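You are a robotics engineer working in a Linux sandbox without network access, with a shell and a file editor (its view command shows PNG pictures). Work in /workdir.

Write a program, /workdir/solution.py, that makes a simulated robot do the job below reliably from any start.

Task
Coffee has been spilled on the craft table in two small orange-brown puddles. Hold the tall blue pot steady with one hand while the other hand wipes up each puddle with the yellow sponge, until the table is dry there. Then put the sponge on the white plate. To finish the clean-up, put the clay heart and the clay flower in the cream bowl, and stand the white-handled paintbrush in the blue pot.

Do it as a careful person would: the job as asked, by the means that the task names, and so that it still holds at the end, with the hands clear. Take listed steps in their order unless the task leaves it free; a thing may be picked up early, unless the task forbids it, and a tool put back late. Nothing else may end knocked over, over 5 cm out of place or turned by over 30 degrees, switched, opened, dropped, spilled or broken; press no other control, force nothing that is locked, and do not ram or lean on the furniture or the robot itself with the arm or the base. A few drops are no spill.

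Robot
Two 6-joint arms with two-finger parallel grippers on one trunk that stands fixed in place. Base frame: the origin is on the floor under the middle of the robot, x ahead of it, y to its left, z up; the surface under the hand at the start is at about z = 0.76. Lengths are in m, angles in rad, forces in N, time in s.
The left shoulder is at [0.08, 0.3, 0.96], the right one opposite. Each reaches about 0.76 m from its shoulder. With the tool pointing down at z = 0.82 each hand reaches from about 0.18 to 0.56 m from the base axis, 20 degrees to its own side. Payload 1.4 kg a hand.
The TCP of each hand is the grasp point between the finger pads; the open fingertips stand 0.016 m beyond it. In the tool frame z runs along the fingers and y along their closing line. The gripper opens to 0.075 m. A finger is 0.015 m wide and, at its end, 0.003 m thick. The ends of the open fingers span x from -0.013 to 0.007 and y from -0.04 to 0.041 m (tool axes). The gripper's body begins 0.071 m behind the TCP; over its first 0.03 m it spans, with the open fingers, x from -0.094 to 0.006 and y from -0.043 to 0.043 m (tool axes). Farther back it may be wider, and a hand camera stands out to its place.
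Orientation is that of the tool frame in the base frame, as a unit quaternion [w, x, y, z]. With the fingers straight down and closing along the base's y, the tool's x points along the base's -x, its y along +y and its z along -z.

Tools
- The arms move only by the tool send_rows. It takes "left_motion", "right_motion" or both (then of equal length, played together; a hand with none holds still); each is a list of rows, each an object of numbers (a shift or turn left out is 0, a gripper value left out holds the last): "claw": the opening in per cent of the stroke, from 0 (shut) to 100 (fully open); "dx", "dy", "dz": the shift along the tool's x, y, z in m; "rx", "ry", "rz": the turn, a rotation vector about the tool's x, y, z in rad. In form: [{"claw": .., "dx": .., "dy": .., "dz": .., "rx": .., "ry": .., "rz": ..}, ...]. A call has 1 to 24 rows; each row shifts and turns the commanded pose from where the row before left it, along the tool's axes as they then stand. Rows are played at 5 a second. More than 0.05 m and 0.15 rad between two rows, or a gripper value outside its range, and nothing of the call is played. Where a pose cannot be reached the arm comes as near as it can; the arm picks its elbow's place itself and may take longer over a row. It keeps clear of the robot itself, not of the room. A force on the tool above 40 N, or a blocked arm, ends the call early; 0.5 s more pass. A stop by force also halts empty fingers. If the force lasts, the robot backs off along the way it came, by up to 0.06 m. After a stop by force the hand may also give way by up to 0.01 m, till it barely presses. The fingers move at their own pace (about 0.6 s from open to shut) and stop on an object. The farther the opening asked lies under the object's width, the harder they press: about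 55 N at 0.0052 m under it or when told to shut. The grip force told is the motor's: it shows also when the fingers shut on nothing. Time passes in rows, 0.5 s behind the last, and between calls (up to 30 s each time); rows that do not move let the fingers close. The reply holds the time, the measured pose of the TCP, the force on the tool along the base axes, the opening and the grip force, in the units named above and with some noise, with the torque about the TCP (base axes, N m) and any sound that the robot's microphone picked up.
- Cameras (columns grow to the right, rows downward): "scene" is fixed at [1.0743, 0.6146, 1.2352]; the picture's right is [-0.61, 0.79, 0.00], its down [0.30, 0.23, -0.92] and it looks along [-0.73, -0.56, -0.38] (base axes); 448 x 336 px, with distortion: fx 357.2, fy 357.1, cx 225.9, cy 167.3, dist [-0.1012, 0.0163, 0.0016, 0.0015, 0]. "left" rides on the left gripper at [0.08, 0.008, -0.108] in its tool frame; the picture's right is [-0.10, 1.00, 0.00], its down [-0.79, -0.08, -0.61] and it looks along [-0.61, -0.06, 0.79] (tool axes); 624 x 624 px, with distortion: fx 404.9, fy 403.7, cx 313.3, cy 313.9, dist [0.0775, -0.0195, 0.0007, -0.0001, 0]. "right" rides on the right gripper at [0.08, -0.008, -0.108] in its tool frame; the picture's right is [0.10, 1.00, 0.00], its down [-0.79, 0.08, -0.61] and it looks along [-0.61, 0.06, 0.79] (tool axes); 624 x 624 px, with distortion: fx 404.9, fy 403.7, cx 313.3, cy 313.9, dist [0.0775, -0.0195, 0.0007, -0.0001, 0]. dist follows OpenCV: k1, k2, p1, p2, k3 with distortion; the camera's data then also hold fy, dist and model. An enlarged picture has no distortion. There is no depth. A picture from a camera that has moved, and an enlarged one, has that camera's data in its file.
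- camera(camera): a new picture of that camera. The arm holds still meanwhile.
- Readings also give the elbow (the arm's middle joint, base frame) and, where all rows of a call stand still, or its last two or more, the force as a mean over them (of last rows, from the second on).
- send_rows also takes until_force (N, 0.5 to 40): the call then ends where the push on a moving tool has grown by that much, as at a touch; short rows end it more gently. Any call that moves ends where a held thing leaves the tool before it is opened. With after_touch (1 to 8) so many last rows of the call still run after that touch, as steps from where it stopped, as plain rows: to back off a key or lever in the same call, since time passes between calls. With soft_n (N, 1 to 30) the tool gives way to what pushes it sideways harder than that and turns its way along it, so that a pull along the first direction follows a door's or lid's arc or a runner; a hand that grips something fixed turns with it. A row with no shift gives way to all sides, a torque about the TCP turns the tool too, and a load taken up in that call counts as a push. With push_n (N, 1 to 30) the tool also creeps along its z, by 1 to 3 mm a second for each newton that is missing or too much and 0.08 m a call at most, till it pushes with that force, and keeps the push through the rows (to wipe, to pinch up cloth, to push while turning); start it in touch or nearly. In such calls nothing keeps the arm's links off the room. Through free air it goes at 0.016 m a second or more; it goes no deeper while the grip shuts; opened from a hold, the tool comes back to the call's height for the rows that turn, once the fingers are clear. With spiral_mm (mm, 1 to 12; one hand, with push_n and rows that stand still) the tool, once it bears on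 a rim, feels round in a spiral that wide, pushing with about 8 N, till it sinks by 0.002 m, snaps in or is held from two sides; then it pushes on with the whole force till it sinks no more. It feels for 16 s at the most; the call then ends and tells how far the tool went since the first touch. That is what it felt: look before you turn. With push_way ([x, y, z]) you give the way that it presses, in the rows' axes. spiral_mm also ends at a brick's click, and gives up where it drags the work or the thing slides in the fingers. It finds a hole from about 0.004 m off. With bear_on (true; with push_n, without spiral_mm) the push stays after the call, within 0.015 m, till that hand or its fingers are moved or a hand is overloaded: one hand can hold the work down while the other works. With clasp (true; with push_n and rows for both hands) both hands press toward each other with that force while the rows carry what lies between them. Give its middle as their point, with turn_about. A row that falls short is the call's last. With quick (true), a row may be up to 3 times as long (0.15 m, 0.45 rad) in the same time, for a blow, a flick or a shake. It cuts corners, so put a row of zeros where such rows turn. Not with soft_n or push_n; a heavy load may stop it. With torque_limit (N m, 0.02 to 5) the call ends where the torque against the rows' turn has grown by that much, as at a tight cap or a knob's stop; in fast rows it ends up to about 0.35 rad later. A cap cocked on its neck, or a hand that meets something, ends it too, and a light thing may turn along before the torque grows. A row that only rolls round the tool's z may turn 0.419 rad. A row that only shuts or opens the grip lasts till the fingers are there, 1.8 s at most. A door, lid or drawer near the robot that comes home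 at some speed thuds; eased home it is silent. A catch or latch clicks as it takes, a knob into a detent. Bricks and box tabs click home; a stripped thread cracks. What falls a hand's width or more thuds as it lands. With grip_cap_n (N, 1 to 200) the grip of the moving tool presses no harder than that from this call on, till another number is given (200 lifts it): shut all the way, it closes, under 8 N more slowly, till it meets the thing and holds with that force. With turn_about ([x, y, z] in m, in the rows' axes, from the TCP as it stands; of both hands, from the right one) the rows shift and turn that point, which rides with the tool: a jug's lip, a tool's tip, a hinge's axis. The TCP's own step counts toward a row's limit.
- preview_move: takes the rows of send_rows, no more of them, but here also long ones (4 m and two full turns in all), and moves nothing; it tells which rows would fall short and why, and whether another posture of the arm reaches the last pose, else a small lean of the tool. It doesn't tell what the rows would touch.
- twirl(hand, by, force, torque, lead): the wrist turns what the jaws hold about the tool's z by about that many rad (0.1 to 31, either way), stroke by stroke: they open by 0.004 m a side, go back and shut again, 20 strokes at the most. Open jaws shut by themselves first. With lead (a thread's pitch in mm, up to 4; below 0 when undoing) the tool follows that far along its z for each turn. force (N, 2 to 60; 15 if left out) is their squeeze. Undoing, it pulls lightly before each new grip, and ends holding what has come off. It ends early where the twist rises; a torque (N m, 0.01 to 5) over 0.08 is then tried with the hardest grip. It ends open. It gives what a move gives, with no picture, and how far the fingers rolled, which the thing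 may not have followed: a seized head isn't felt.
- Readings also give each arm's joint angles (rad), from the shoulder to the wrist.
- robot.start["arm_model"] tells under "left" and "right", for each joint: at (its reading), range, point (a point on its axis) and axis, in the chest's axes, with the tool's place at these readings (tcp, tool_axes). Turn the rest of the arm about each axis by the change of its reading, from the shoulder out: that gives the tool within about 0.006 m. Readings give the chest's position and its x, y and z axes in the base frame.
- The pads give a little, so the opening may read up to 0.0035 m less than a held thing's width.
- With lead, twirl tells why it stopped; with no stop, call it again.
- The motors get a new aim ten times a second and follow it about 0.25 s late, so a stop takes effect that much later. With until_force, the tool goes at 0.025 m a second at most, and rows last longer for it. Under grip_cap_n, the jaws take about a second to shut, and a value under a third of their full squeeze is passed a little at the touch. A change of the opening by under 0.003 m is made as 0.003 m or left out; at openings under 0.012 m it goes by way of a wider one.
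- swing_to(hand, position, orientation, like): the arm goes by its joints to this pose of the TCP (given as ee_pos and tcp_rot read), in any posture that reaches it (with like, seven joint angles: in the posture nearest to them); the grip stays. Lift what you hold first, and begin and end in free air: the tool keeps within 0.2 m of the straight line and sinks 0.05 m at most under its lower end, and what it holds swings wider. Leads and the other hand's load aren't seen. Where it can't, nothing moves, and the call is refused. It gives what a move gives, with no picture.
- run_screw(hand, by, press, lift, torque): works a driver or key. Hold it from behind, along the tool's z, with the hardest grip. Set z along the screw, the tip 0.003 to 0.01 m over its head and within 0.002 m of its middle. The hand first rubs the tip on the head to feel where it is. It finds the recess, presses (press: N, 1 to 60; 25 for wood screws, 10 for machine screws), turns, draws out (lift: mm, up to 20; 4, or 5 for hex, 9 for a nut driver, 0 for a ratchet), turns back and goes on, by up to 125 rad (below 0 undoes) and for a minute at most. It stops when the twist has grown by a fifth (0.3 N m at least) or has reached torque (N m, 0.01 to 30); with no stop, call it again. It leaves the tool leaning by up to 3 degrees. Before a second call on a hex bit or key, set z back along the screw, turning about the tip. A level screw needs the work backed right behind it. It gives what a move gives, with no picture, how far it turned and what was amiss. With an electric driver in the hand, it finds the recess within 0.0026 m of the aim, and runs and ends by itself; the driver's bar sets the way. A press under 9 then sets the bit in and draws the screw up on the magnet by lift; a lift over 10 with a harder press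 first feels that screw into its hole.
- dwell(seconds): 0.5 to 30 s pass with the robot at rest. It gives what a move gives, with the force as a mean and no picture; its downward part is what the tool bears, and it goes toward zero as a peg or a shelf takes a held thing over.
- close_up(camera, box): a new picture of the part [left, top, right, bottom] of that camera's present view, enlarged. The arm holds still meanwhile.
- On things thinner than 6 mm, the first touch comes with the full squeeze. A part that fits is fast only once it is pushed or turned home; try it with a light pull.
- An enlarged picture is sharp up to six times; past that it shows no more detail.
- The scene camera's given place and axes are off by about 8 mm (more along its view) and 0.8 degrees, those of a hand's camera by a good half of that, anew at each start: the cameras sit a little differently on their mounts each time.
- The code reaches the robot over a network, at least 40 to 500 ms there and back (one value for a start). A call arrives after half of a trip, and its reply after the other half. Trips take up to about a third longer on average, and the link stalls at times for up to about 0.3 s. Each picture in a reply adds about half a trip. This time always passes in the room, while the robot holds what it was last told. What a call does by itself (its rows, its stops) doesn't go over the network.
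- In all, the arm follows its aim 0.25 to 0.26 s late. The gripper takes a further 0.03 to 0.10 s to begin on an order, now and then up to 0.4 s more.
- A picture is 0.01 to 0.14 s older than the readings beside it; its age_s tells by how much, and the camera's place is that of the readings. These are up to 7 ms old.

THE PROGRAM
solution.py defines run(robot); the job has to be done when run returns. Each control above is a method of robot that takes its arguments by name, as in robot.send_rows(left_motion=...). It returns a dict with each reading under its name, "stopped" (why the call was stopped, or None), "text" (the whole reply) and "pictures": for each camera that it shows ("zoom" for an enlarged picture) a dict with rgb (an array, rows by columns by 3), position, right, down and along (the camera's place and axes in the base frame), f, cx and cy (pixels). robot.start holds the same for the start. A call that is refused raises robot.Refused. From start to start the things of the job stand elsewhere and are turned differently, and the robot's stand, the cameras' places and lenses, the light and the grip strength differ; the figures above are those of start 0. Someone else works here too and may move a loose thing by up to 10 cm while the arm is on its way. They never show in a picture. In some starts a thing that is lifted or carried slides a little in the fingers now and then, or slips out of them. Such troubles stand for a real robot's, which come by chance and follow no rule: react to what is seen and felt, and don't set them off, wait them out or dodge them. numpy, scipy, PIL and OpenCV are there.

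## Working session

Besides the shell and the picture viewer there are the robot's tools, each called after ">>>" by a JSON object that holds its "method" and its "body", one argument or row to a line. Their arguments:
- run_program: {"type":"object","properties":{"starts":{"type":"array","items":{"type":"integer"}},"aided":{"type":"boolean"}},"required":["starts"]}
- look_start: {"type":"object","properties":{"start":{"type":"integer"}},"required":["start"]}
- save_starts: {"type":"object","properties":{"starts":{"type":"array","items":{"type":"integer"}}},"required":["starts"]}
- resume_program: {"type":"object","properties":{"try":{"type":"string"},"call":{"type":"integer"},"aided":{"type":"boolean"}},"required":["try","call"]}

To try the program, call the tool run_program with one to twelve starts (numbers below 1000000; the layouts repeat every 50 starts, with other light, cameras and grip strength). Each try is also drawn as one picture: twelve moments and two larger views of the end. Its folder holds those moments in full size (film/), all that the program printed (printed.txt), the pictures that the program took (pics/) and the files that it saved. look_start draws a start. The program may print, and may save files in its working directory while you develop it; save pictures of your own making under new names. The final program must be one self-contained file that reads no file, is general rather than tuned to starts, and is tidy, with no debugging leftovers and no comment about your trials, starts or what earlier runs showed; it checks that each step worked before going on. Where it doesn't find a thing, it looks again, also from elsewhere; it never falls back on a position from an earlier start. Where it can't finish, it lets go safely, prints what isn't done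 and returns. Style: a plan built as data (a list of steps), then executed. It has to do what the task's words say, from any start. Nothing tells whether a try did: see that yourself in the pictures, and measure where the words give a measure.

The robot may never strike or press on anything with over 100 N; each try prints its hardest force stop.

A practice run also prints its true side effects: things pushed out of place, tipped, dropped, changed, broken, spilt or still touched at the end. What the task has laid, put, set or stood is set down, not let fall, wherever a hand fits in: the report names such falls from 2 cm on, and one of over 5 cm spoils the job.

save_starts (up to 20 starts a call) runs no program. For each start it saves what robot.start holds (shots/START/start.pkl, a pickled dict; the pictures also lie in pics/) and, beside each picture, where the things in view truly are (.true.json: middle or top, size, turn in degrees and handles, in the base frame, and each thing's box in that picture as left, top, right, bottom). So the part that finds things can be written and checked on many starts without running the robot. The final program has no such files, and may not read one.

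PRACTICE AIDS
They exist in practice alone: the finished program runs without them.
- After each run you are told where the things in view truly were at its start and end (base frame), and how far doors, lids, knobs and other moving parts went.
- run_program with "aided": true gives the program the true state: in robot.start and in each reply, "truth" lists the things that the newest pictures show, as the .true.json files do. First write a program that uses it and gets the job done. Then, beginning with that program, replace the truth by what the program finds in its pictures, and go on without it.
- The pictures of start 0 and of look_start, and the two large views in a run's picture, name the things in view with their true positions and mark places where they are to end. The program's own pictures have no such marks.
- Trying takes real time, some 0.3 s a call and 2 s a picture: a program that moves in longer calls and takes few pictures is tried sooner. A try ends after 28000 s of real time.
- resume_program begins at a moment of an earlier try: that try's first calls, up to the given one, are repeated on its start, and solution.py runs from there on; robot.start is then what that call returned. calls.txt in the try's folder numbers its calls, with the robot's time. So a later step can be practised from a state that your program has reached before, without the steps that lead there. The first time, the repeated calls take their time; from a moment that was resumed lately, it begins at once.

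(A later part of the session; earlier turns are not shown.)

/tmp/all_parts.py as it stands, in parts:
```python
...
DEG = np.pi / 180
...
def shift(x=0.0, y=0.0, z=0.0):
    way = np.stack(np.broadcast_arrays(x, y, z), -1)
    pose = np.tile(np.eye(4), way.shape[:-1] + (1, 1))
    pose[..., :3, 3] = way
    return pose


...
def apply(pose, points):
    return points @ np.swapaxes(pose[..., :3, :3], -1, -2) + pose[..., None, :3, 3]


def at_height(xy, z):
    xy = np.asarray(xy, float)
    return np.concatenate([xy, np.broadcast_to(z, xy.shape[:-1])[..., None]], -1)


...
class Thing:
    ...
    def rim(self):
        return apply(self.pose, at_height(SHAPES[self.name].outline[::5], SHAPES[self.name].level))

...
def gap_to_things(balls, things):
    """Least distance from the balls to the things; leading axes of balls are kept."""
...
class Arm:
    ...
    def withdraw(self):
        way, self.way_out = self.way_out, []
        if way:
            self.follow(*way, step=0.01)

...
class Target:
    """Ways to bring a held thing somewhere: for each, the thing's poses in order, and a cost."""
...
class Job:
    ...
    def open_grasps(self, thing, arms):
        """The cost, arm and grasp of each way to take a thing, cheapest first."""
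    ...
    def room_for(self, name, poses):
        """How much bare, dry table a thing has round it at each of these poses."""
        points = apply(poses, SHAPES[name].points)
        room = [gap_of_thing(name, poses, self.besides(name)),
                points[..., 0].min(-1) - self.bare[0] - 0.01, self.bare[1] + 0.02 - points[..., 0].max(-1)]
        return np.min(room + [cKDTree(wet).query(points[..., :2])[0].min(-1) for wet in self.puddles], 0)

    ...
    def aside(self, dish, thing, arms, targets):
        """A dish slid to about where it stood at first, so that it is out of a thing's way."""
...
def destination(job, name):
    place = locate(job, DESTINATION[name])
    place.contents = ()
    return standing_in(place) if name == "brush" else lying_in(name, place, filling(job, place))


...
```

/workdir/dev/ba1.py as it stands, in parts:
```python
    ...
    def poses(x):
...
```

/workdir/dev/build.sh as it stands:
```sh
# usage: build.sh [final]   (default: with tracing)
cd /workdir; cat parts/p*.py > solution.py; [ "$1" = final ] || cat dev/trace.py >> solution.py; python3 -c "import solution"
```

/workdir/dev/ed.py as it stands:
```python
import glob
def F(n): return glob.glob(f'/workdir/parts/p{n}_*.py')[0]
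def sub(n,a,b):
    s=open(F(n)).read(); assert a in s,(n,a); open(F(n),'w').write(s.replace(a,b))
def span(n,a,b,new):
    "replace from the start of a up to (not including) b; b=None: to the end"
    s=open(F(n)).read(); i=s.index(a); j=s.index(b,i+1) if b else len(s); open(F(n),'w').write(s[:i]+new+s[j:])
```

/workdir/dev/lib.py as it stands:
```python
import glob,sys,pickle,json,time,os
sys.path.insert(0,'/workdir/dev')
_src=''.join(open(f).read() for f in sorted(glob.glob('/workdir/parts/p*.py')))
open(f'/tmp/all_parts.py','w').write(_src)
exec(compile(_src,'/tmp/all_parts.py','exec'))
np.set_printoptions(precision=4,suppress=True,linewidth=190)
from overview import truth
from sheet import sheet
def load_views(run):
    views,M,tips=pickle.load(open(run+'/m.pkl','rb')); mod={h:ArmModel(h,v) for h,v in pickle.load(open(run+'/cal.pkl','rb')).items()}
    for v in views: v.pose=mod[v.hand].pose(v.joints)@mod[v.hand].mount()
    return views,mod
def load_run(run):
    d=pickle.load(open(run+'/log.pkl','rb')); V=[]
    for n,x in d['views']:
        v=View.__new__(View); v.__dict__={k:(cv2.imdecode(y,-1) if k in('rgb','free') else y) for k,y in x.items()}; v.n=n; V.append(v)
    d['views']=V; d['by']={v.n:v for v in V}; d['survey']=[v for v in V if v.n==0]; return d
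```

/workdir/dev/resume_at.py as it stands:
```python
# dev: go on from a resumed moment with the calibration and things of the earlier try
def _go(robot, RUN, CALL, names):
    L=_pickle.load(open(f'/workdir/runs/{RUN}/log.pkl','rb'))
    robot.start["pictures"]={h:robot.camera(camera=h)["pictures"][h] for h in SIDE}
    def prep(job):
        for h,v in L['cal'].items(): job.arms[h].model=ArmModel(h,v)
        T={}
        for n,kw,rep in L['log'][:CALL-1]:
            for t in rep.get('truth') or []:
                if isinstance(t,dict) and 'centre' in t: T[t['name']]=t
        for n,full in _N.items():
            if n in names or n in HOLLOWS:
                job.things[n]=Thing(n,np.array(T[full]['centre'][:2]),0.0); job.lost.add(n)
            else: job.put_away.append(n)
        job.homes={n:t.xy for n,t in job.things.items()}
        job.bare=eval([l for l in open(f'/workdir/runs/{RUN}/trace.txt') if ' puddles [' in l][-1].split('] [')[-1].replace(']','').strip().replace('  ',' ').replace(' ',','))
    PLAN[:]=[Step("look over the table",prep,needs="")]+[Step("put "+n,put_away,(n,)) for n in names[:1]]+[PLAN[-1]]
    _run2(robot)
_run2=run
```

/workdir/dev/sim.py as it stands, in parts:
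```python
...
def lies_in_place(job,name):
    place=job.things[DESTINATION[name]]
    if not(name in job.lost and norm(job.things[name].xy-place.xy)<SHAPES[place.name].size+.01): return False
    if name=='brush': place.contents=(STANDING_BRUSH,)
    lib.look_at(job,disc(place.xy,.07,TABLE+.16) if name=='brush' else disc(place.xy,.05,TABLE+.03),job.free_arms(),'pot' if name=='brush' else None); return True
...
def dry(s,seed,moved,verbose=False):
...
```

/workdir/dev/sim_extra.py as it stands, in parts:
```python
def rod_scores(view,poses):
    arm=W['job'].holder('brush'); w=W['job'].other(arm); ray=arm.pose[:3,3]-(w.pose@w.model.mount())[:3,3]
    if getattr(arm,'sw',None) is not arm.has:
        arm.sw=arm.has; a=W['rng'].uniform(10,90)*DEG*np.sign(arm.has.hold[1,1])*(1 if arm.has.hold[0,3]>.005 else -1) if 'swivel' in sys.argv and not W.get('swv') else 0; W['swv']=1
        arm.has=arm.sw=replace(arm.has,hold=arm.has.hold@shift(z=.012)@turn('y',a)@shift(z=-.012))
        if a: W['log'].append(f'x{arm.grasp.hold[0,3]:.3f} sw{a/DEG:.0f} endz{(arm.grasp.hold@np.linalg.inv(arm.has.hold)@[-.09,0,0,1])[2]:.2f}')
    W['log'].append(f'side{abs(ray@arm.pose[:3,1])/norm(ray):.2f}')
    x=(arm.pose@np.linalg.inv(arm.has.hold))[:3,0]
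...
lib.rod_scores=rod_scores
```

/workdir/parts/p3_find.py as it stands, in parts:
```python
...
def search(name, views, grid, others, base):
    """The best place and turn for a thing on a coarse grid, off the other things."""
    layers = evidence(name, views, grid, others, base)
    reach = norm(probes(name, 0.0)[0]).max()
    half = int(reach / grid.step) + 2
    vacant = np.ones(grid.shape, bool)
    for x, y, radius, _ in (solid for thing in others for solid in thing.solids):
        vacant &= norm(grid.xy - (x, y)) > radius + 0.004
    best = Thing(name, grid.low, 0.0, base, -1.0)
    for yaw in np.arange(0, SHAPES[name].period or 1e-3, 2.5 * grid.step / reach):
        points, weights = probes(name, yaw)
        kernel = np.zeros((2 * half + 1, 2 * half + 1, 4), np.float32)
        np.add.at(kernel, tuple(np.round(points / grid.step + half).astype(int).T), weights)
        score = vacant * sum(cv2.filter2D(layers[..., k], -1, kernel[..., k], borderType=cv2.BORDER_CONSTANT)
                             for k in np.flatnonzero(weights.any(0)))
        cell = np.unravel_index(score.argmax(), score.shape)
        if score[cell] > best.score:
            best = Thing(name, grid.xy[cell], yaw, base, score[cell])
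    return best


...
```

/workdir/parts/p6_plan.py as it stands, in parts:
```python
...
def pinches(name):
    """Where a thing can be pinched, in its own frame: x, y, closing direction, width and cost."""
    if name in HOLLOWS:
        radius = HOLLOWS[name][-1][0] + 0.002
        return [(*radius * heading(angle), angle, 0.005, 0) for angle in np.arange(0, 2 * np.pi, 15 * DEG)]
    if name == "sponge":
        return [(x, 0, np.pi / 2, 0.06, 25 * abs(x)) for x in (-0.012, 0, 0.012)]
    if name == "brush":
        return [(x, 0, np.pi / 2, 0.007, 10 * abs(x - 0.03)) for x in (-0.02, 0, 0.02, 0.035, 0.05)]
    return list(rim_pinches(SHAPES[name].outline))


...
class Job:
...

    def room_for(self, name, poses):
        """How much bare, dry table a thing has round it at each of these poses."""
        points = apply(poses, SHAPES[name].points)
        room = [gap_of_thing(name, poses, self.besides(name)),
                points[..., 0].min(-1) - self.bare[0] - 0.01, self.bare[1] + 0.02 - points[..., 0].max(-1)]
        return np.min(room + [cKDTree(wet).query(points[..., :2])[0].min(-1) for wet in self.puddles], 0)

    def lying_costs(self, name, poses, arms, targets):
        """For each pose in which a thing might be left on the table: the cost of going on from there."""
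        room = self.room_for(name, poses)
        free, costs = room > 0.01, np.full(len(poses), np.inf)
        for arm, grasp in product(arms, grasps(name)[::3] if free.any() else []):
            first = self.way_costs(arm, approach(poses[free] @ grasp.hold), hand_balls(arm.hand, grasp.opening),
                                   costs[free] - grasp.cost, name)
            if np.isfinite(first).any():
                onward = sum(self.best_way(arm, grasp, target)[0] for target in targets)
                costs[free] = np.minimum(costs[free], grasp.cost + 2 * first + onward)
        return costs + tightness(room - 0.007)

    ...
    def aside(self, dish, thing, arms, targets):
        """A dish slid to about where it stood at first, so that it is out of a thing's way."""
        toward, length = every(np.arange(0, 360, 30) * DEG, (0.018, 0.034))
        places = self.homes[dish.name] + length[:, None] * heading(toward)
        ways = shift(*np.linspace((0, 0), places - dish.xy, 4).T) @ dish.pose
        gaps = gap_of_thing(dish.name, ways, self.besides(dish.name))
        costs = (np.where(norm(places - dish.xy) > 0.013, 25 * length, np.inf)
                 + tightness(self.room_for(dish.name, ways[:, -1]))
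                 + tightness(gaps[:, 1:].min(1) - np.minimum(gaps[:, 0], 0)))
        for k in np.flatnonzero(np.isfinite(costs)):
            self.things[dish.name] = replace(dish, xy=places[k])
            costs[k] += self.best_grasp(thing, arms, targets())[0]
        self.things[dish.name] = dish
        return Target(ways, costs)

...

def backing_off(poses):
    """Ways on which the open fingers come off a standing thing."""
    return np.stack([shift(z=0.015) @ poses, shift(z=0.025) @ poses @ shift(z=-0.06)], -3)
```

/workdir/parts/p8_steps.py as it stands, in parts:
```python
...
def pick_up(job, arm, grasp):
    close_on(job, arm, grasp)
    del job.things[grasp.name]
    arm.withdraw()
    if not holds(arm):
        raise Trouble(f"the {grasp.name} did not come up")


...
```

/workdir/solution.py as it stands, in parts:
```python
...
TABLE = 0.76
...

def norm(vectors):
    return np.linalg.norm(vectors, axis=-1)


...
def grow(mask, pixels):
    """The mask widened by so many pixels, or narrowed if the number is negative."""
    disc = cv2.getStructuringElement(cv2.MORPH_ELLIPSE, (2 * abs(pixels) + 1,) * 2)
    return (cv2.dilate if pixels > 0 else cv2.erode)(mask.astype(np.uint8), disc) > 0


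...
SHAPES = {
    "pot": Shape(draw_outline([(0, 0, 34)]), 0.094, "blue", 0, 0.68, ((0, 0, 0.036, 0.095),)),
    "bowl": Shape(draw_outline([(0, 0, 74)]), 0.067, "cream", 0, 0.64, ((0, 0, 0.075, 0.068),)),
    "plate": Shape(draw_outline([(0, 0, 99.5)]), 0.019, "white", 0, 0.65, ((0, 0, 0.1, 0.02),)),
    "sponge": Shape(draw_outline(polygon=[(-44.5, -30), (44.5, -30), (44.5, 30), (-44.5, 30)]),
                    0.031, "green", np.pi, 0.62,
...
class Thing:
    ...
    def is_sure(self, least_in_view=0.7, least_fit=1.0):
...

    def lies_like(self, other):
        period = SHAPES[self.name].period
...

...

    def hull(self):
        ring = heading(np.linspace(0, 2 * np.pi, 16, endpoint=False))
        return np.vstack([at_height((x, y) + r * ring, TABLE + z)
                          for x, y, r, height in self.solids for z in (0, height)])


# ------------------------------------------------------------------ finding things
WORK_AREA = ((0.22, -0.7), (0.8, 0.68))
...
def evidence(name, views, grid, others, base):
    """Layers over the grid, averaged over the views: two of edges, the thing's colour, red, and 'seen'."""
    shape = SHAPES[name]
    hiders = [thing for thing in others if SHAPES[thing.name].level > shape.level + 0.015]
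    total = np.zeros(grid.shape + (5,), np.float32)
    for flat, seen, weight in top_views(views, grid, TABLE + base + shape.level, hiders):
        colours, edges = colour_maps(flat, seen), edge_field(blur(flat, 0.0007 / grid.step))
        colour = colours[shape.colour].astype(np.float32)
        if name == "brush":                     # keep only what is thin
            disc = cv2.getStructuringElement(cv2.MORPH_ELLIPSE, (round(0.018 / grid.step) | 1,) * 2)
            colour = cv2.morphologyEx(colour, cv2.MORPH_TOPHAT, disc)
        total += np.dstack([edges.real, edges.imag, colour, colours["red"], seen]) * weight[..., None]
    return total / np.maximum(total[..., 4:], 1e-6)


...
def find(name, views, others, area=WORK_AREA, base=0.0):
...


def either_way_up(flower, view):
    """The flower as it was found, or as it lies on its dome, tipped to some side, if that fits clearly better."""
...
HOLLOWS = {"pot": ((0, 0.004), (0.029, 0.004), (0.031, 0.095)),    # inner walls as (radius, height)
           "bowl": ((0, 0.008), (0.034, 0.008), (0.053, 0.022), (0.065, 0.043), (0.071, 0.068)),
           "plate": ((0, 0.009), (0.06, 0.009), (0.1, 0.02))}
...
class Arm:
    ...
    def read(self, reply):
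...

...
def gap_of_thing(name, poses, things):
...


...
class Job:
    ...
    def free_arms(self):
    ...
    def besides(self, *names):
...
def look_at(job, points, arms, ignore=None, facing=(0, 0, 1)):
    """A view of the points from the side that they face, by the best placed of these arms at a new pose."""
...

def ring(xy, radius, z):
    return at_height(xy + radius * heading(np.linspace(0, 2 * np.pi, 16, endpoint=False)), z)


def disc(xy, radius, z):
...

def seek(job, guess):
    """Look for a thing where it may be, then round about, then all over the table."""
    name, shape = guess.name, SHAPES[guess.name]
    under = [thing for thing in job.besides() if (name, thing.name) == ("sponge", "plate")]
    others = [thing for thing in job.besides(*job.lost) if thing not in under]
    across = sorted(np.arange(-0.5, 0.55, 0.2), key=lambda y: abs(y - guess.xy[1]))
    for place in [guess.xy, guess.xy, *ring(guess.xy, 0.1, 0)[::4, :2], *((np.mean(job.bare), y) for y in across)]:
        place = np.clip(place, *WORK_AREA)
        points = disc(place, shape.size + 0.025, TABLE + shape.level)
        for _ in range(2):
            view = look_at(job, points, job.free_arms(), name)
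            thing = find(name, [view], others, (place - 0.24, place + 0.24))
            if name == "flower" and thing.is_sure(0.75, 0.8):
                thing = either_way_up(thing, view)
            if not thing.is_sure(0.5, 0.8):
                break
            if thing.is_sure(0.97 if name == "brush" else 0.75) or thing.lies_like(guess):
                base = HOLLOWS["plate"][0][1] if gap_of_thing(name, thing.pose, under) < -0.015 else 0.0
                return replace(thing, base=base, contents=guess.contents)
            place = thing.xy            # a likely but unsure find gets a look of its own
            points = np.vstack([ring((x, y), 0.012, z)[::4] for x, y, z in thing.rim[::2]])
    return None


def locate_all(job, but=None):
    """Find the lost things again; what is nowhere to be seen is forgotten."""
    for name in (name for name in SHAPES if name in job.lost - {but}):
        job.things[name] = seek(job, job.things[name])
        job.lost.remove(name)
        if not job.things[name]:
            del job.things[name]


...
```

View /tmp/a.png

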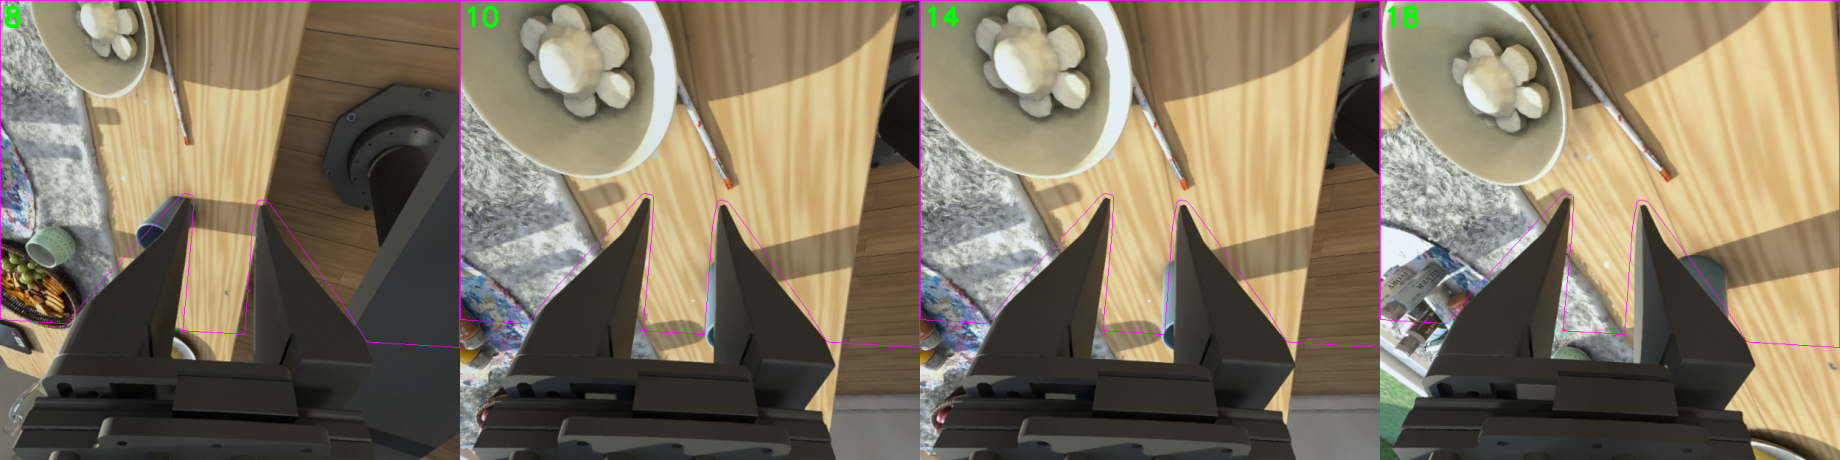

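```bash
cd /workdir && python3 - <<'EOF'
import sys; sys.path.insert(0,'dev')
from ed import *
span(7,'def seek(job, guess):','def locate_all','''def seek(job, guess):
    """Look for a thing where it may be, then round about, then all over the table."""
    name, shape, expected = guess.name, SHAPES[guess.name], guess
    under = [thing for thing in job.besides() if (name, thing.name) == ("sponge", "plate")]
    others = [thing for thing in job.besides(*job.lost) if thing not in under]
    across = sorted(np.arange(-0.5, 0.55, 0.2), key=lambda y: abs(y - guess.xy[1]))
    for place in [guess.xy, guess.xy, *ring(guess.xy, 0.1, 0)[::4, :2], *((np.mean(job.bare), y) for y in across)]:
        place = np.clip(place, *WORK_AREA)
        for _ in range(2):
            view = look_at(job, disc(place, shape.size + 0.025, TABLE + shape.level), job.free_arms(), name)
            thing = find(name, [view], others, (place - 0.24, place + 0.24))
            if not thing.is_sure(0.5, 0.8):
                break
            if name == "flower" and thing.in_view > 0.75:
                thing = either_way_up(thing, view)
            if thing.is_sure(0.97 if name == "brush" else 0.75) or thing.lies_like(expected):
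                base = HOLLOWS["plate"][0][1] if gap_of_thing(name, thing.pose, under) < -0.015 else 0.0
                return replace(thing, base=base, contents=guess.contents)
            if thing.fit > 1.35:        # it is partly hidden, but what shows leaves no doubt
                expected = thing
            place = thing.xy            # a likely but unsure find gets a look of its own
    return None


''')
span(3,'    def hull(self):','\n\n# ---','''    def hull(self):
        circles = [(x, y, radius, z) for x, y, radius, height in self.solids for z in (0, height)]
        if self.name == "bowl":         # things may lie under its overhang
            circles = [(*self.xy, radius + 0.005, z) for radius, z in HOLLOWS["bowl"]]
        return np.vstack([ring((x, y), radius, TABLE + z) for x, y, radius, z in circles])
''')
s=open(F(7)).read(); i=s.index('def ring('); j=s.index('def seek('); blk=s[i:j]; open(F(7),'w').write(s[:i]+s[j:])
sub(1,'def norm(vectors):',blk+'def norm(vectors):')
sub(2,'''    disc = cv2.getStructuringElement(cv2.MORPH_ELLIPSE, (2 * abs(pixels) + 1,) * 2)
    return (cv2.dilate if pixels > 0 else cv2.erode)(mask.astype(np.uint8), disc) > 0''','''    kernel = cv2.getStructuringElement(cv2.MORPH_ELLIPSE, (2 * abs(pixels) + 1,) * 2)
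    return (cv2.dilate if pixels > 0 else cv2.erode)(mask.astype(np.uint8), kernel) > 0''')
sub(3,'disc = cv2.getStructuringElement','kernel = cv2.getStructuringElement')
sub(3,'cv2.MORPH_TOPHAT, disc)','cv2.MORPH_TOPHAT, kernel)')
EOF
grep -n "hull()" parts/*.py; grep -n "vacant" parts/*.py
sh dev/build.sh; cat dev/resume_at.py >> solution.py; echo 'def run(robot): _go(robot,"029_start168",200,["brush"])' >> solution.py
```

```text
parts/p3_find.py:140:            pixels = np.clip(view.project(thing.hull()), -5000, 5000).astype(np.int32)
parts/p3_find.py:193:    vacant = np.ones(grid.shape, bool)
parts/p3_find.py:195:        vacant &= norm(grid.xy - (x, y)) > radius + 0.004
parts/p3_find.py:201:        score = vacant * sum(cv2.filter2D(layers[..., k], -1, kernel[..., k], borderType=cv2.BORDER_CONSTANT)
```

>>> {"method": "resume_program", "body": {
  "try": "029_start168",
  "call": 205,
  "aided": true
}}

```text
start 168: the program ran to its end; ended at 494 s after 41 calls; force stops 0; side effects: none; picture: runs/031_start168/film.png
truly, at the start (base frame, m): brush pot middle [0.507, -0.073, 0.808], turned 69.0 degrees; sponge middle [0.492, 0.183, 0.776]; side plate middle [0.544, 0.421, 0.77], turned 11.0 degrees; clay heart middle [0.592, -0.185, 0.766], turned 9.0 degrees; cereal bowl middle [0.588, -0.353, 0.794], turned -75.0 degrees; clay flower middle [0.625, -0.015, 0.777], turned 69.0 degrees; flat paintbrush middle [0.423, -0.267, 0.764], turned 97.0 degrees; brush pot top [0.507, -0.073, 0.764], turned 69.0 degrees
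truly, at the end (base frame, m): brush pot middle [0.507, -0.073, 0.808], turned 69.0 degrees; sponge middle [0.542, 0.426, 0.782]; side plate middle [0.544, 0.421, 0.77], turned 11.0 degrees; cereal bowl middle [0.588, -0.353, 0.794], turned -75.0 degrees; clay flower middle [0.592, -0.351, 0.798], turned 56.0 degrees; flat paintbrush middle [0.528, -0.071, 0.845], turned 0.0 degrees; brush pot top [0.507, -0.073, 0.764], turned 69.0 degrees; red paint dish middle [0.6, -0.58, 0.773], turned 180.0 degrees; fine paintbrush middle [0.48, -0.683, 0.764], turned -89.0 degrees; right table drawer middle [0.579, -0.29, 0.653], slid to 0.0 (shut 0.0, open 0.33)
truly, parts that move: left table drawer slides from 0 (shut) to 330 (open) mm: 0 at the start, 0 to 0 on the way, 0 at the end; silver bottle flip lid turns from 0 (shut) to 150 (open) degrees: -0 at the start, -0 to -0 on the way, -0 at the end; right table drawer slides from 0 (shut) to 330 (open) mm: 0 at the start, 0 to 0 on the way, 0 at the end
All done.
cpu 7 MB 229
```

```bash
cd /workdir && cut -c1-120 runs/031_start168/trace.txt; cat dev/sim.py
```

```text
[0] STEP look over the table
[0] STEP put brush
[2]    see pot(0.506,-0.071,0) s1.09 v1.00
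[4]    see bowl(0.585,-0.355,0) s0.85 v1.00
[6]    see plate(0.540,0.421,0) s0.83 v1.00
[8]    see brush(0.512,-0.300,106) s1.06 v0.90
[10]    see brush(0.511,-0.301,105) s1.01 v0.89
[12] grasp brush right w7 tilt-10 c0.1 [0.034 0.   ]
[14]    see brush(0.516,-0.297,107) s1.21 v0.54
[17]    see brush(0.517,-0.297,107) s1.20 v0.54
[19]    TRUTH moved brush [ 0.516 -0.301  0.764] [ 0.507 -0.303  0.764] 104.0 1
[19]    held w6.2 F50.3
[20]    inhand brush [-2.  2. -0.] tilt 3 2 w 0.006 at [ 0.503 -0.309  0.838]
[21]    inhand brush [ 2.  1. -3.] tilt 63 61 w 0.006 at [ 0.519 -0.158  0.945]
[24]    rod 0.89 1 0.89
[24]    see pot(0.504,-0.078,0) s1.02 v1.00
[26]    see pot(0.503,-0.078,0) s0.92 v1.00
[28]    see pot(0.503,-0.078,0) s0.90 v1.00
[29]      slide miss [ 0.9 -0.3  0.8]
[30]      slide miss [1.8 0.8 4.9]
[32]    TRUTH moved brush [ 0.51  -0.078  0.858] [ 0.528 -0.071  0.845] 0.0 63
[37]    brush score 0.64
[37] STEP take the hands clear
All done.
# kinematic dry run of the whole PLAN with perfect perception: sim.py SEED COUNT [moved] | sim.py one LAYOUT SEED [moved]
import lib
from t_plan import *
import io,contextlib,traceback
CALS=pickle.load(open('dev/cals.pkl','rb'))
W={}
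def true_things(job,skip=()): return [t for n,t in W['true'].items() if n not in skip and not(job.holder(n) and n not in('pot','bowl'))]
def drive(s,path):
    path=np.array(path); job=W['job']; W['calls']+=1+len(path)//24
    lim=np.minimum(path-JOINT_LOW+[0,0,.3,0,0,0],JOINT_HIGH-path).min()
    if lim<0: print('!limit',s.hand,round(lim,3),traceback.extract_stack()[-3].name)
    o=job.other(s); B=arm_balls(s.hand,s.model.pose(path),s.balls)
    g=gap_to_balls(B,arm_balls(o.hand,o.pose,o.balls)).min()
    if g<.012: print('!arms',round(g,3),traceback.extract_stack()[-3].name)
    s.joints=s.aim=path[-1]
def grip(s,opening,force=200):
    job=W['job']; W['calls']+=1
    if force<200:
        s.opening=W['grasp'].width-(.012 if W['grasp'].name=='sponge' else 0); s.squeeze=10; s.has=W['grasp']
    else:
        s.opening=opening; s.squeeze=0
        if getattr(s,'has',None):
            g,s.grasp=s.grasp,s.has; W['true'][s.has.name]=noisy(s.held); s.grasp=g; s.has=None
def noisy(t,k=1): return replace(t,xy=t.xy+W['rng'].normal(0,.002*k,2),yaw=t.yaw+W['rng'].normal(0,.015) if SHAPES[t.name].period else 0.)
_co=lib.close_on
def close_on(job,arm,g):
    W['grasp']=g; W['log'].append(f'{g.name[:2]}{arm.hand[0].upper()}{np.degrees(np.arcsin(-g.hold[2,0])):.0f}'); _co(job,arm,g)
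def someone(job,name):
    if W['moved']!=name: return
    W['moved']=None; rng=W['rng']
    near=[n for n,t in W['true'].items() if n in job.things and not job.holder(n) and norm(t.xy-W['true'][name].xy)<.2]
    name=name if rng.random()<.6 else rng.choice(near); t=W['true'][name]
    for k in range(100):
        d=heading(rng.uniform(0,7))*rng.uniform(.05,.1); P=shift(*np.outer(d,np.linspace(.3,1,5)))@t.pose; pts=apply(P[-1],SHAPES[name].points)
        if gap_of_thing(name,P,job.besides(name)).min()>.003 and pts[:,0].min()>job.bare[0] and pts[:,0].max()<job.bare[1]+.01:
            W['true'][name]=replace(t,xy=t.xy+d); W['log'].append(f'<{name} {t.xy.round(2)}>{(t.xy+d).round(2)}>'); return
def confirm(job,name,view):
    someone(job,name); t=W['true'][name]
    if norm(t.xy-job.things[name].xy)>.02: job.lose(t); raise Trouble('~moved')
    job.things[name]=replace(noisy(t),contents=job.things[name].contents); return job.things[name]
def seek(job,g):
    lib.look_at(job,disc(g.xy,SHAPES[g.name].size+.025,TABLE+SHAPES[g.name].level),job.free_arms(),g.name); return replace(noisy(W['true'][g.name]),contents=g.contents)
def wet_points(job,p,f): lib.look_at(job,at_height(p[::25],TABLE),job.free_arms()); return []
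def lies_in_place(job,name):
    place=job.things[DESTINATION[name]]
    if not(name in job.lost and norm(job.things[name].xy-place.xy)<SHAPES[place.name].size+.01): return False
    if name=='brush': place.contents=(STANDING_BRUSH,)
    lib.look_at(job,disc(place.xy,.07,TABLE+.16) if name=='brush' else disc(place.xy,.05,TABLE+.03),job.free_arms(),'pot' if name=='brush' else None); return True
def survey(job):
    job.things={n:noisy(t,1.5) for n,t in W['true'].items()}; job.homes={n:t.xy for n,t in job.things.items()}
    for a in job.arms.values(): put(a,list(survey_poses(a.hand))[-1])
_push=lib.push
def push(job,arm,t,way): W['log'].append('push'); _push(job,arm,t,way); W['true'][t.name]=noisy(job.things[t.name],2)
def look(job,arm): W['calls']+=1
Arm.drive=drive; Arm.grip=grip
for f in(close_on,confirm,seek,wet_points,lies_in_place,push,look): setattr(lib,f.__name__,f)
if os.path.exists('dev/sim_extra.py'): exec(open('dev/sim_extra.py').read())
def dry(s,seed,moved,verbose=False):
    rng=np.random.default_rng([s,seed]); job=make_job(s); job.robot.Refused=KeyboardInterrupt; job.robot.dwell=lambda **k:None
    cal=CALS[rng.integers(len(CALS))][1]
    for a in job.arms.values(): a.model=ArmModel(a.hand,cal[a.hand]); a.read=lambda r:None
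    job.puddles=[p+rng.normal(0,.003,2) for p in job.puddles][::rng.choice([-1,1])]
    W.update(swv=0,job=job,rng=rng,true=dict(job.things),log=[],calls=28,moved=rng.choice(list(SHAPES)) if moved else None)
    buf=io.StringIO(); t0=time.process_time(); undone=[]
    with contextlib.redirect_stdout(sys.stdout if verbose else buf):
        survey(job)
        for step in PLAN[2:]:
            if step.needs in undone or not carry_out(job,step): undone.append(step.text); carry_out(job,AFTER_FAILURE)
    msgs=Counter(l for l in buf.getvalue().split('\n') if l and '~moved' not in l)
    print(s,seed,'FAIL' if undone else 'ok',W['calls'],f'{time.process_time()-t0:.0f}s',*W['log'],dict(msgs) or '',flush=True); return job
if __name__=='__main__':
    moved='moved' in sys.argv
    if sys.argv[1]=='one': dry(int(sys.argv[2]),int(sys.argv[3]),moved,True)
    else:
        for k in range(int(sys.argv[2])): dry(k%40,int(sys.argv[1])+k//40,moved)
```

```bash
cd /workdir && python3 - <<'EOF'
import sys; sys.path.insert(0,'dev')
from ed import *
sub(3,'for x, y, radius, _ in (solid for thing in others for solid in thing.solids):','for x, y, radius, _ in (solid for thing in others if thing.name != "bowl" for solid in thing.solids):')
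s=open('dev/sim.py').read()
s=s.replace("    if force<200:\n","    if opening==0 and traceback.extract_stack()[-2].name=='close_on':\n")
s=s.replace("def lies_in_place(job,name):","def lies_in_place(job,name,**k):")
s=s.replace("""        if gap_of_thing(name,P,job.besides(name)).min()>.003 and""","""        UNDER={'brush':.025,'heart':.022,'flower':.018}
        def allowed(o): return UNDER.get(name,0) if o.name=='bowl' else UNDER.get(o.name,0) if name=='bowl' else 0
        if 'under' in sys.argv and k<95 and gap_of_thing(name,P[-1],job.besides(name))>0: continue
        if min((gap_of_thing(name,P,[o]).min() if name!='bowl' else min(gap_of_thing(o.name,o.pose,[replace(t,xy=p[:2,3])]) for p in P))+allowed(o) for o in job.besides(name))>.003 and""")
s=s.replace("moved=rng.choice(list(SHAPES)) if moved","moved=rng.choice(['heart','flower','brush','bowl'] if 'under' in sys.argv else list(SHAPES)) if moved")
open('dev/sim.py','w').write(s)
EOF
cat dev/sim_extra.py; sh dev/build.sh; export OMP_NUM_THREADS=1 OPENBLAS_NUM_THREADS=1; (timeout 550 python3 dev/sim.py 300 40 moved under > /tmp/s1.txt 2>&1 &) ; timeout 550 python3 dev/sim.py 310 40 moved under > /tmp/s2.txt 2>&1; sleep 10; cat /tmp/s1.txt /tmp/s2.txt | grep -c " ok "; cat /tmp/s1.txt /tmp/s2.txt | grep -v " ok " | cut -c1-300
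```

```text
def rod_scores(view,poses):
    arm=W['job'].holder('brush'); w=W['job'].other(arm); ray=arm.pose[:3,3]-(w.pose@w.model.mount())[:3,3]
    if getattr(arm,'sw',None) is not arm.has:
        arm.sw=arm.has; a=W['rng'].uniform(10,90)*DEG*np.sign(arm.has.hold[1,1])*(1 if arm.has.hold[0,3]>.005 else -1) if 'swivel' in sys.argv and not W.get('swv') else 0; W['swv']=1
        arm.has=arm.sw=replace(arm.has,hold=arm.has.hold@shift(z=.012)@turn('y',a)@shift(z=-.012))
        if a: W['log'].append(f'x{arm.grasp.hold[0,3]:.3f} sw{a/DEG:.0f} endz{(arm.grasp.hold@np.linalg.inv(arm.has.hold)@[-.09,0,0,1])[2]:.2f}')
    W['log'].append(f'side{abs(ray@arm.pose[:3,1])/norm(ray):.2f}')
    x=(arm.pose@np.linalg.inv(arm.has.hold))[:3,0]
    return .3+.7*np.exp(-(np.arccos(np.clip(poses[:,:3,0]@x,-1,1))/(6*DEG))**2)
lib.rod_scores=rod_scores
75
1 300 FAIL 146 6s spL40 poR10 heR30 flR25 brR35 <brush [ 0.42 -0.33]>[ 0.46 -0.42]> {'stand the paintbrush in the pot: there is no way to grasp the brush': 1}
6 300 FAIL 143 8s spL45 poR10 heR40 <brush [ 0.58 -0.36]>[ 0.55 -0.44]> flR30 brR25 {'stand the paintbrush in the pot: there is no way to grasp the brush': 1}
13 300 FAIL 146 6s spL45 poR25 heR40 <brush [ 0.54 -0.22]>[ 0.54 -0.3 ]> flR40 brR35 {'stand the paintbrush in the pot: there is no way to grasp the brush': 1}
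24 310 FAIL 144 7s spL45 poR10 heR40 <brush [ 0.54 -0.27]>[ 0.54 -0.35]> flR30 brR10 {'stand the paintbrush in the pot: there is no way to grasp the brush': 1}
38 310 FAIL 146 7s spL45 poR30 heR40 flR40 brR30 <brush [ 0.6 -0.3]>[ 0.63 -0.38]> {'stand the paintbrush in the pot: there is no way to grasp the brush': 1}
```

```bash
cd /workdir && python3 - <<'EOF'
import sys; sys.path.insert(0,'dev')
from ed import *
sub(6,'''        return [(x, 0, np.pi / 2, 0.007, 10 * abs(x - 0.03)) for x in (-0.02, 0, 0.02, 0.035, 0.05)]''',
'''        return [(x, 0, np.pi / 2, 0.007, 10 * abs(x - 0.03) + (abs(x) > 0.06))
                for x in (-0.07, -0.045, -0.02, 0, 0.02, 0.035, 0.05, 0.068)]''')
sub(6,'''def backing_off(poses):''','''def out_from_under(thing, bowl):
    """The shift that takes a thing from under the bowl's overhang, if it lies there."""
    nearest = min(thing.rim[:, :2] - bowl.xy, key=norm)
    return shift(*nearest * max((SHAPES["bowl"].size + 0.006) / norm(nearest) - 1, 0))


def backing_off(poses):''')
sub(8,'''    del job.things[grasp.name]
    arm.withdraw()
''','''    thing = job.things.pop(grasp.name)
    if "bowl" in job.things:
        arm.way_out = [out_from_under(thing, job.things["bowl"]) @ pose for pose in arm.way_out]
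    arm.withdraw()
''')
EOF
sh dev/build.sh; export OMP_NUM_THREADS=1 OPENBLAS_NUM_THREADS=1; for a in "1 300" "6 300" "13 300" "24 310" "38 310"; do timeout 200 python3 dev/sim.py one $a moved under | tail -3 | cut -c1-250; done
```

```text
stand the paintbrush in the pot: ~moved
stand the paintbrush in the pot: there is no way to grasp the brush
1 300 FAIL 146 8s spL40 poR10 heR30 flR25 brR35 <brush [ 0.42 -0.33]>[ 0.46 -0.42]> 
stand the paintbrush in the pot: ~moved
stand the paintbrush in the pot: there is no way to grasp the brush
6 300 FAIL 143 10s spL45 poR10 heR40 <brush [ 0.58 -0.36]>[ 0.55 -0.44]> flR30 brR25 
stand the paintbrush in the pot: ~moved
stand the paintbrush in the pot: there is no way to grasp the brush
13 300 FAIL 146 7s spL45 poR25 heR40 <brush [ 0.54 -0.22]>[ 0.54 -0.3 ]> flR40 brR35 
stand the paintbrush in the pot: ~moved
stand the paintbrush in the pot: there is no way to grasp the brush
24 310 FAIL 144 8s spL45 poR10 heR40 <brush [ 0.54 -0.27]>[ 0.54 -0.35]> flR30 brR10 
stand the paintbrush in the pot: ~moved
stand the paintbrush in the pot: there is no way to grasp the brush
38 310 FAIL 146 9s spL45 poR30 heR40 flR40 brR30 <brush [ 0.6 -0.3]>[ 0.63 -0.38]> 
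```

```bash
cd /workdir && python3 - <<'EOF'
import sys; sys.path.insert(0,'dev')
from ed import *
sub(6,'''        ways = shift(*np.linspace((0, 0), places - dish.xy, 4).T) @ dish.pose
        gaps = gap_of_thing(dish.name, ways, self.besides(dish.name))
''','''        slides = shift(*np.linspace((0, 0), places - dish.xy, 4).T)
        ways = slides @ dish.pose
        gaps = gap_to_things(at_height(apply(slides, dish.hull()), 0.002), self.besides(dish.name))
''')
EOF
sh dev/build.sh; export OMP_NUM_THREADS=1 OPENBLAS_NUM_THREADS=1; for a in "1 300" "6 300" "13 300" "24 310" "38 310"; do timeout 200 python3 dev/sim.py one $a moved under | tail -1 | cut -c1-250; done
```

```text
1 300 ok 195 13s spL40 poR10 heR30 flR25 brR35 <brush [ 0.42 -0.33]>[ 0.46 -0.42]> boR0 brR45 side0.79 
6 300 ok 190 11s spL45 poR10 heR40 <brush [ 0.58 -0.36]>[ 0.55 -0.44]> flR30 brR25 boR0 brR45 side0.85 
13 300 FAIL 146 7s spL45 poR25 heR40 <brush [ 0.54 -0.22]>[ 0.54 -0.3 ]> flR40 brR35 
24 310 FAIL 144 8s spL45 poR10 heR40 <brush [ 0.54 -0.27]>[ 0.54 -0.35]> flR30 brR10 
38 310 FAIL 146 9s spL45 poR30 heR40 flR40 brR30 <brush [ 0.6 -0.3]>[ 0.63 -0.38]> 
```

```bash
cd /workdir && cat > dev/t_under.py <<'EOF'
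import sys; sys.argv+=['under']
from sim import *
for s,seed in((13,300),(24,310),(38,310)):
    job=dry(s,seed,True); T=job.things; b=T['brush']; bowl=T['bowl']
    print({n:(t.xy.round(3).tolist(),round(t.yaw/DEG)) for n,t in T.items()},job.bare,'bowl in brush frame',(np.linalg.inv(b.pose)@bowl.pose)[:2,3].round(3),'pot',(np.linalg.inv(b.pose)@T['pot'].pose)[:2,3].round(3))
    arms=job.free_arms(); tg=lambda:[destination(job,'brush')]
    a=job.aside(bowl,b,arms,tg); print(' costs',a.costs[1::2].round(1)); print(' room',job.room_for('bowl',a.ways[1::2,-1]).round(3))
    n=[]
    for p in a.ways[1::2,-1]:
        T['bowl']=replace(bowl,xy=p[:2,3]); n.append(len(job.open_grasps(b,arms)))
    print(' open',n)
EOF
export OMP_NUM_THREADS=1; cd /workdir && PYTHONPATH=dev python3 dev/t_under.py
```

```text
Traceback (most recent call last):
  File "/workdir/dev/t_under.py", line 2, in <module>
    from sim import *
  File "/workdir/dev/sim.py", line 2, in <module>
    import lib
  File "/workdir/dev/lib.py", line 5, in <module>
    exec(compile(_src,'/tmp/all_parts.py','exec'))
    ~~~~^^^^^^^^^^^^^^^^^^^^^^^^^^^^^^^^^^^^^^^^^^
  File "/tmp/all_parts.py", line 15, in <module>
    import cv2
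ModuleNotFoundError: No module named 'cv2'
```

```bash
cd /workdir && export OMP_NUM_THREADS=1; python3 dev/t_under.py 2>&1 | cut -c1-250
```

```text
13 300 FAIL 146 7s spL45 poR25 heR40 <brush [ 0.54 -0.22]>[ 0.54 -0.3 ]> flR40 brR35 {'stand the paintbrush in the pot: there is no way to grasp the brush': 1}
{'pot': ([0.546, -0.136], 0), 'bowl': ([0.513, -0.343], 0), 'plate': ([0.478, 0.425], 0), 'brush': ([0.536, -0.297], -181)} (np.float64(0.395), np.float64(0.712)) bowl in brush frame [0.022 0.046] pot [-0.006 -0.162]
 costs [inf inf inf inf inf inf inf inf inf inf inf inf]
 room [-0.005 -0.001  0.001 -0.004  0.    -0.001 -0.004 -0.005  0.001  0.005  0.001 -0.003]
 open [0, 0, 0, 0, 0, 2, 3, 2, 1, 1, 0, 1]
24 310 FAIL 144 7s spL45 poR10 heR40 <brush [ 0.54 -0.27]>[ 0.54 -0.35]> flR30 brR10 {'stand the paintbrush in the pot: there is no way to grasp the brush': 1}
{'pot': ([0.444, -0.199], 0), 'bowl': ([0.544, -0.401], 0), 'plate': ([0.547, 0.326], 0), 'brush': ([0.541, -0.348], 179)} (np.float64(0.395), np.float64(0.712)) bowl in brush frame [-0.004  0.053] pot [ 0.101 -0.147]
 costs [inf inf inf inf inf inf inf inf inf inf inf inf]
 room [ 0.001 -0.003 -0.003 -0.001 -0.004 -0.005 -0.    -0.004 -0.005  0.    -0.003 -0.005]
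 open [4, 2, 0, 0, 0, 0, 0, 0, 0, 0, 3, 4]
38 310 FAIL 146 9s spL45 poR30 heR40 flR40 brR30 <brush [ 0.6 -0.3]>[ 0.63 -0.38]> {'stand the paintbrush in the pot: there is no way to grasp the brush': 1}
{'pot': ([0.56, -0.091], 0), 'bowl': ([0.597, -0.421], 0), 'plate': ([0.556, 0.415], 0), 'brush': ([0.627, -0.38], 1)} (np.float64(0.395), np.float64(0.712)) bowl in brush frame [-0.031 -0.041] pot [-0.065  0.289]
 costs [inf inf inf inf inf inf inf inf inf inf inf inf]
 room [-0.003 -0.001 -0.003 -0.001 -0.    -0.002 -0.002 -0.002 -0.004 -0.002 -0.005 -0.001]
 open [0, 0, 0, 0, 0, 1, 1, 0, 0, 0, 0, 0]
```

```bash
cd /workdir && python3 - <<'EOF'
import sys; sys.path.insert(0,'dev')
from ed import *
sub(6,'''    def room_for(self, name, poses):
        """How much bare, dry table a thing has round it at each of these poses."""
        points = apply(poses, SHAPES[name].points)
        room = [gap_of_thing(name, poses, self.besides(name)),
''','''    def room_for(self, name, points):
        """How much bare, dry table a thing has round it, for each placing of its points."""
        room = [gap_to_things(at_height(points, 0.0), self.besides(name)),
''')
sub(6,'room = self.room_for(name, poses)','room = self.room_for(name, apply(poses, SHAPES[name].points))')
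sub(6,'''        ways = slides @ dish.pose
        gaps = gap_to_things(at_height(apply(slides, dish.hull()), 0.002), self.besides(dish.name))
''','''        points = apply(slides, dish.hull())
        gaps = gap_to_things(at_height(points, 0.0), self.besides(dish.name))
''')
sub(6,'self.room_for(dish.name, ways[:, -1])','self.room_for(dish.name, points[:, -1])')
sub(6,'''        self.things[dish.name] = dish
        return Target(ways, costs)''','''        self.things[dish.name] = dish
        return Target(slides @ dish.pose, costs)''')
EOF
sh dev/build.sh; export OMP_NUM_THREADS=1 OPENBLAS_NUM_THREADS=1; (timeout 570 python3 dev/sim.py 300 40 moved under > /tmp/s1.txt 2>&1 &) ; timeout 565 python3 dev/sim.py 310 40 moved under > /tmp/s2.txt 2>&1; sleep 5; cat /tmp/s1.txt /tmp/s2.txt | grep -c " ok "; cat /tmp/s1.txt /tmp/s2.txt | grep "FAIL\|{\|bo[RL]\|Error" | cut -c1-300
```

```text
79
1 300 ok 195 13s spL40 poR10 heR30 flR25 brR35 <brush [ 0.42 -0.33]>[ 0.46 -0.42]> boR0 brR45 side0.79 
6 300 ok 190 11s spL45 poR10 heR40 <brush [ 0.58 -0.36]>[ 0.55 -0.44]> flR30 brR25 boR0 brR45 side0.85 
13 300 ok 193 8s spL45 poR25 heR40 <brush [ 0.54 -0.22]>[ 0.54 -0.3 ]> flR40 brR35 boR0 brR45 side0.15 
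33 300 ok 192 20s spL45 poR30 heR45 <heart [ 0.69 -0.25]>[ 0.64 -0.31]> boR0 heR45 flR45 brR0 side0.91 
24 310 ok 191 10s spL45 poR10 heR40 <brush [ 0.54 -0.27]>[ 0.54 -0.35]> flR30 brR10 boR0 brR45 side0.87 
38 310 FAIL 146 10s spL45 poR30 heR40 flR40 brR30 <brush [ 0.6 -0.3]>[ 0.63 -0.38]> {'stand the paintbrush in the pot: there is no way to grasp the brush': 1}
```

```bash
cd /workdir && grep -l "grasp bowl" runs/*/trace.txt runs/*/printed.txt; grep -c REARRANGE runs/0[12]*/trace.txt | grep -v ":0" | tr '\n' ' '
```

```text
runs/017_start9/trace.txt
runs/018_start10/trace.txt
runs/018_start50/trace.txt
runs/018_start52/trace.txt
runs/013_start16/trace.txt:2 runs/013_start18/trace.txt:40 runs/013_start22/trace.txt:1 runs/013_start28/trace.txt:3 runs/013_start5/trace.txt:1 runs/014_start54/trace.txt:1 runs/014_start66/trace.txt:5 runs/014_start78/trace.txt:1 runs/014_start80/trace.txt:1 runs/014_start88/trace.txt:3 runs/015_start54/trace.txt:1 runs/015_start66/trace.txt:1 runs/015_start78/trace.txt:1 runs/017_start9/trace.txt:1 runs/019_start20/trace.txt:1 runs/019_start21/trace.txt:1 runs/020_start107/trace.txt:1 runs/020_start53/trace.txt:1 runs/021_start105/trace.txt:1 runs/021_start116/trace.txt:1 runs/021_start118/trace.txt:1 runs/021_start122/trace.txt:1 runs/021_start130/trace.txt:1 runs/021_start138/trace.txt:2 runs/026_start138/trace.txt:1 runs/027_start180/trace.txt:1 runs/027_start188/trace.txt:1 runs/028_start154/trace.txt:1 runs/028_start155/trace.txt:2 runs/028_start163/trace.txt:1 runs/028_start166/trace.txt:1 runs/029_start168/trace.txt:2 runs/029_start171/trace.txt:1 runs/029_start172/trace.txt:1 runs/029_start178/trace.txt:1 
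```

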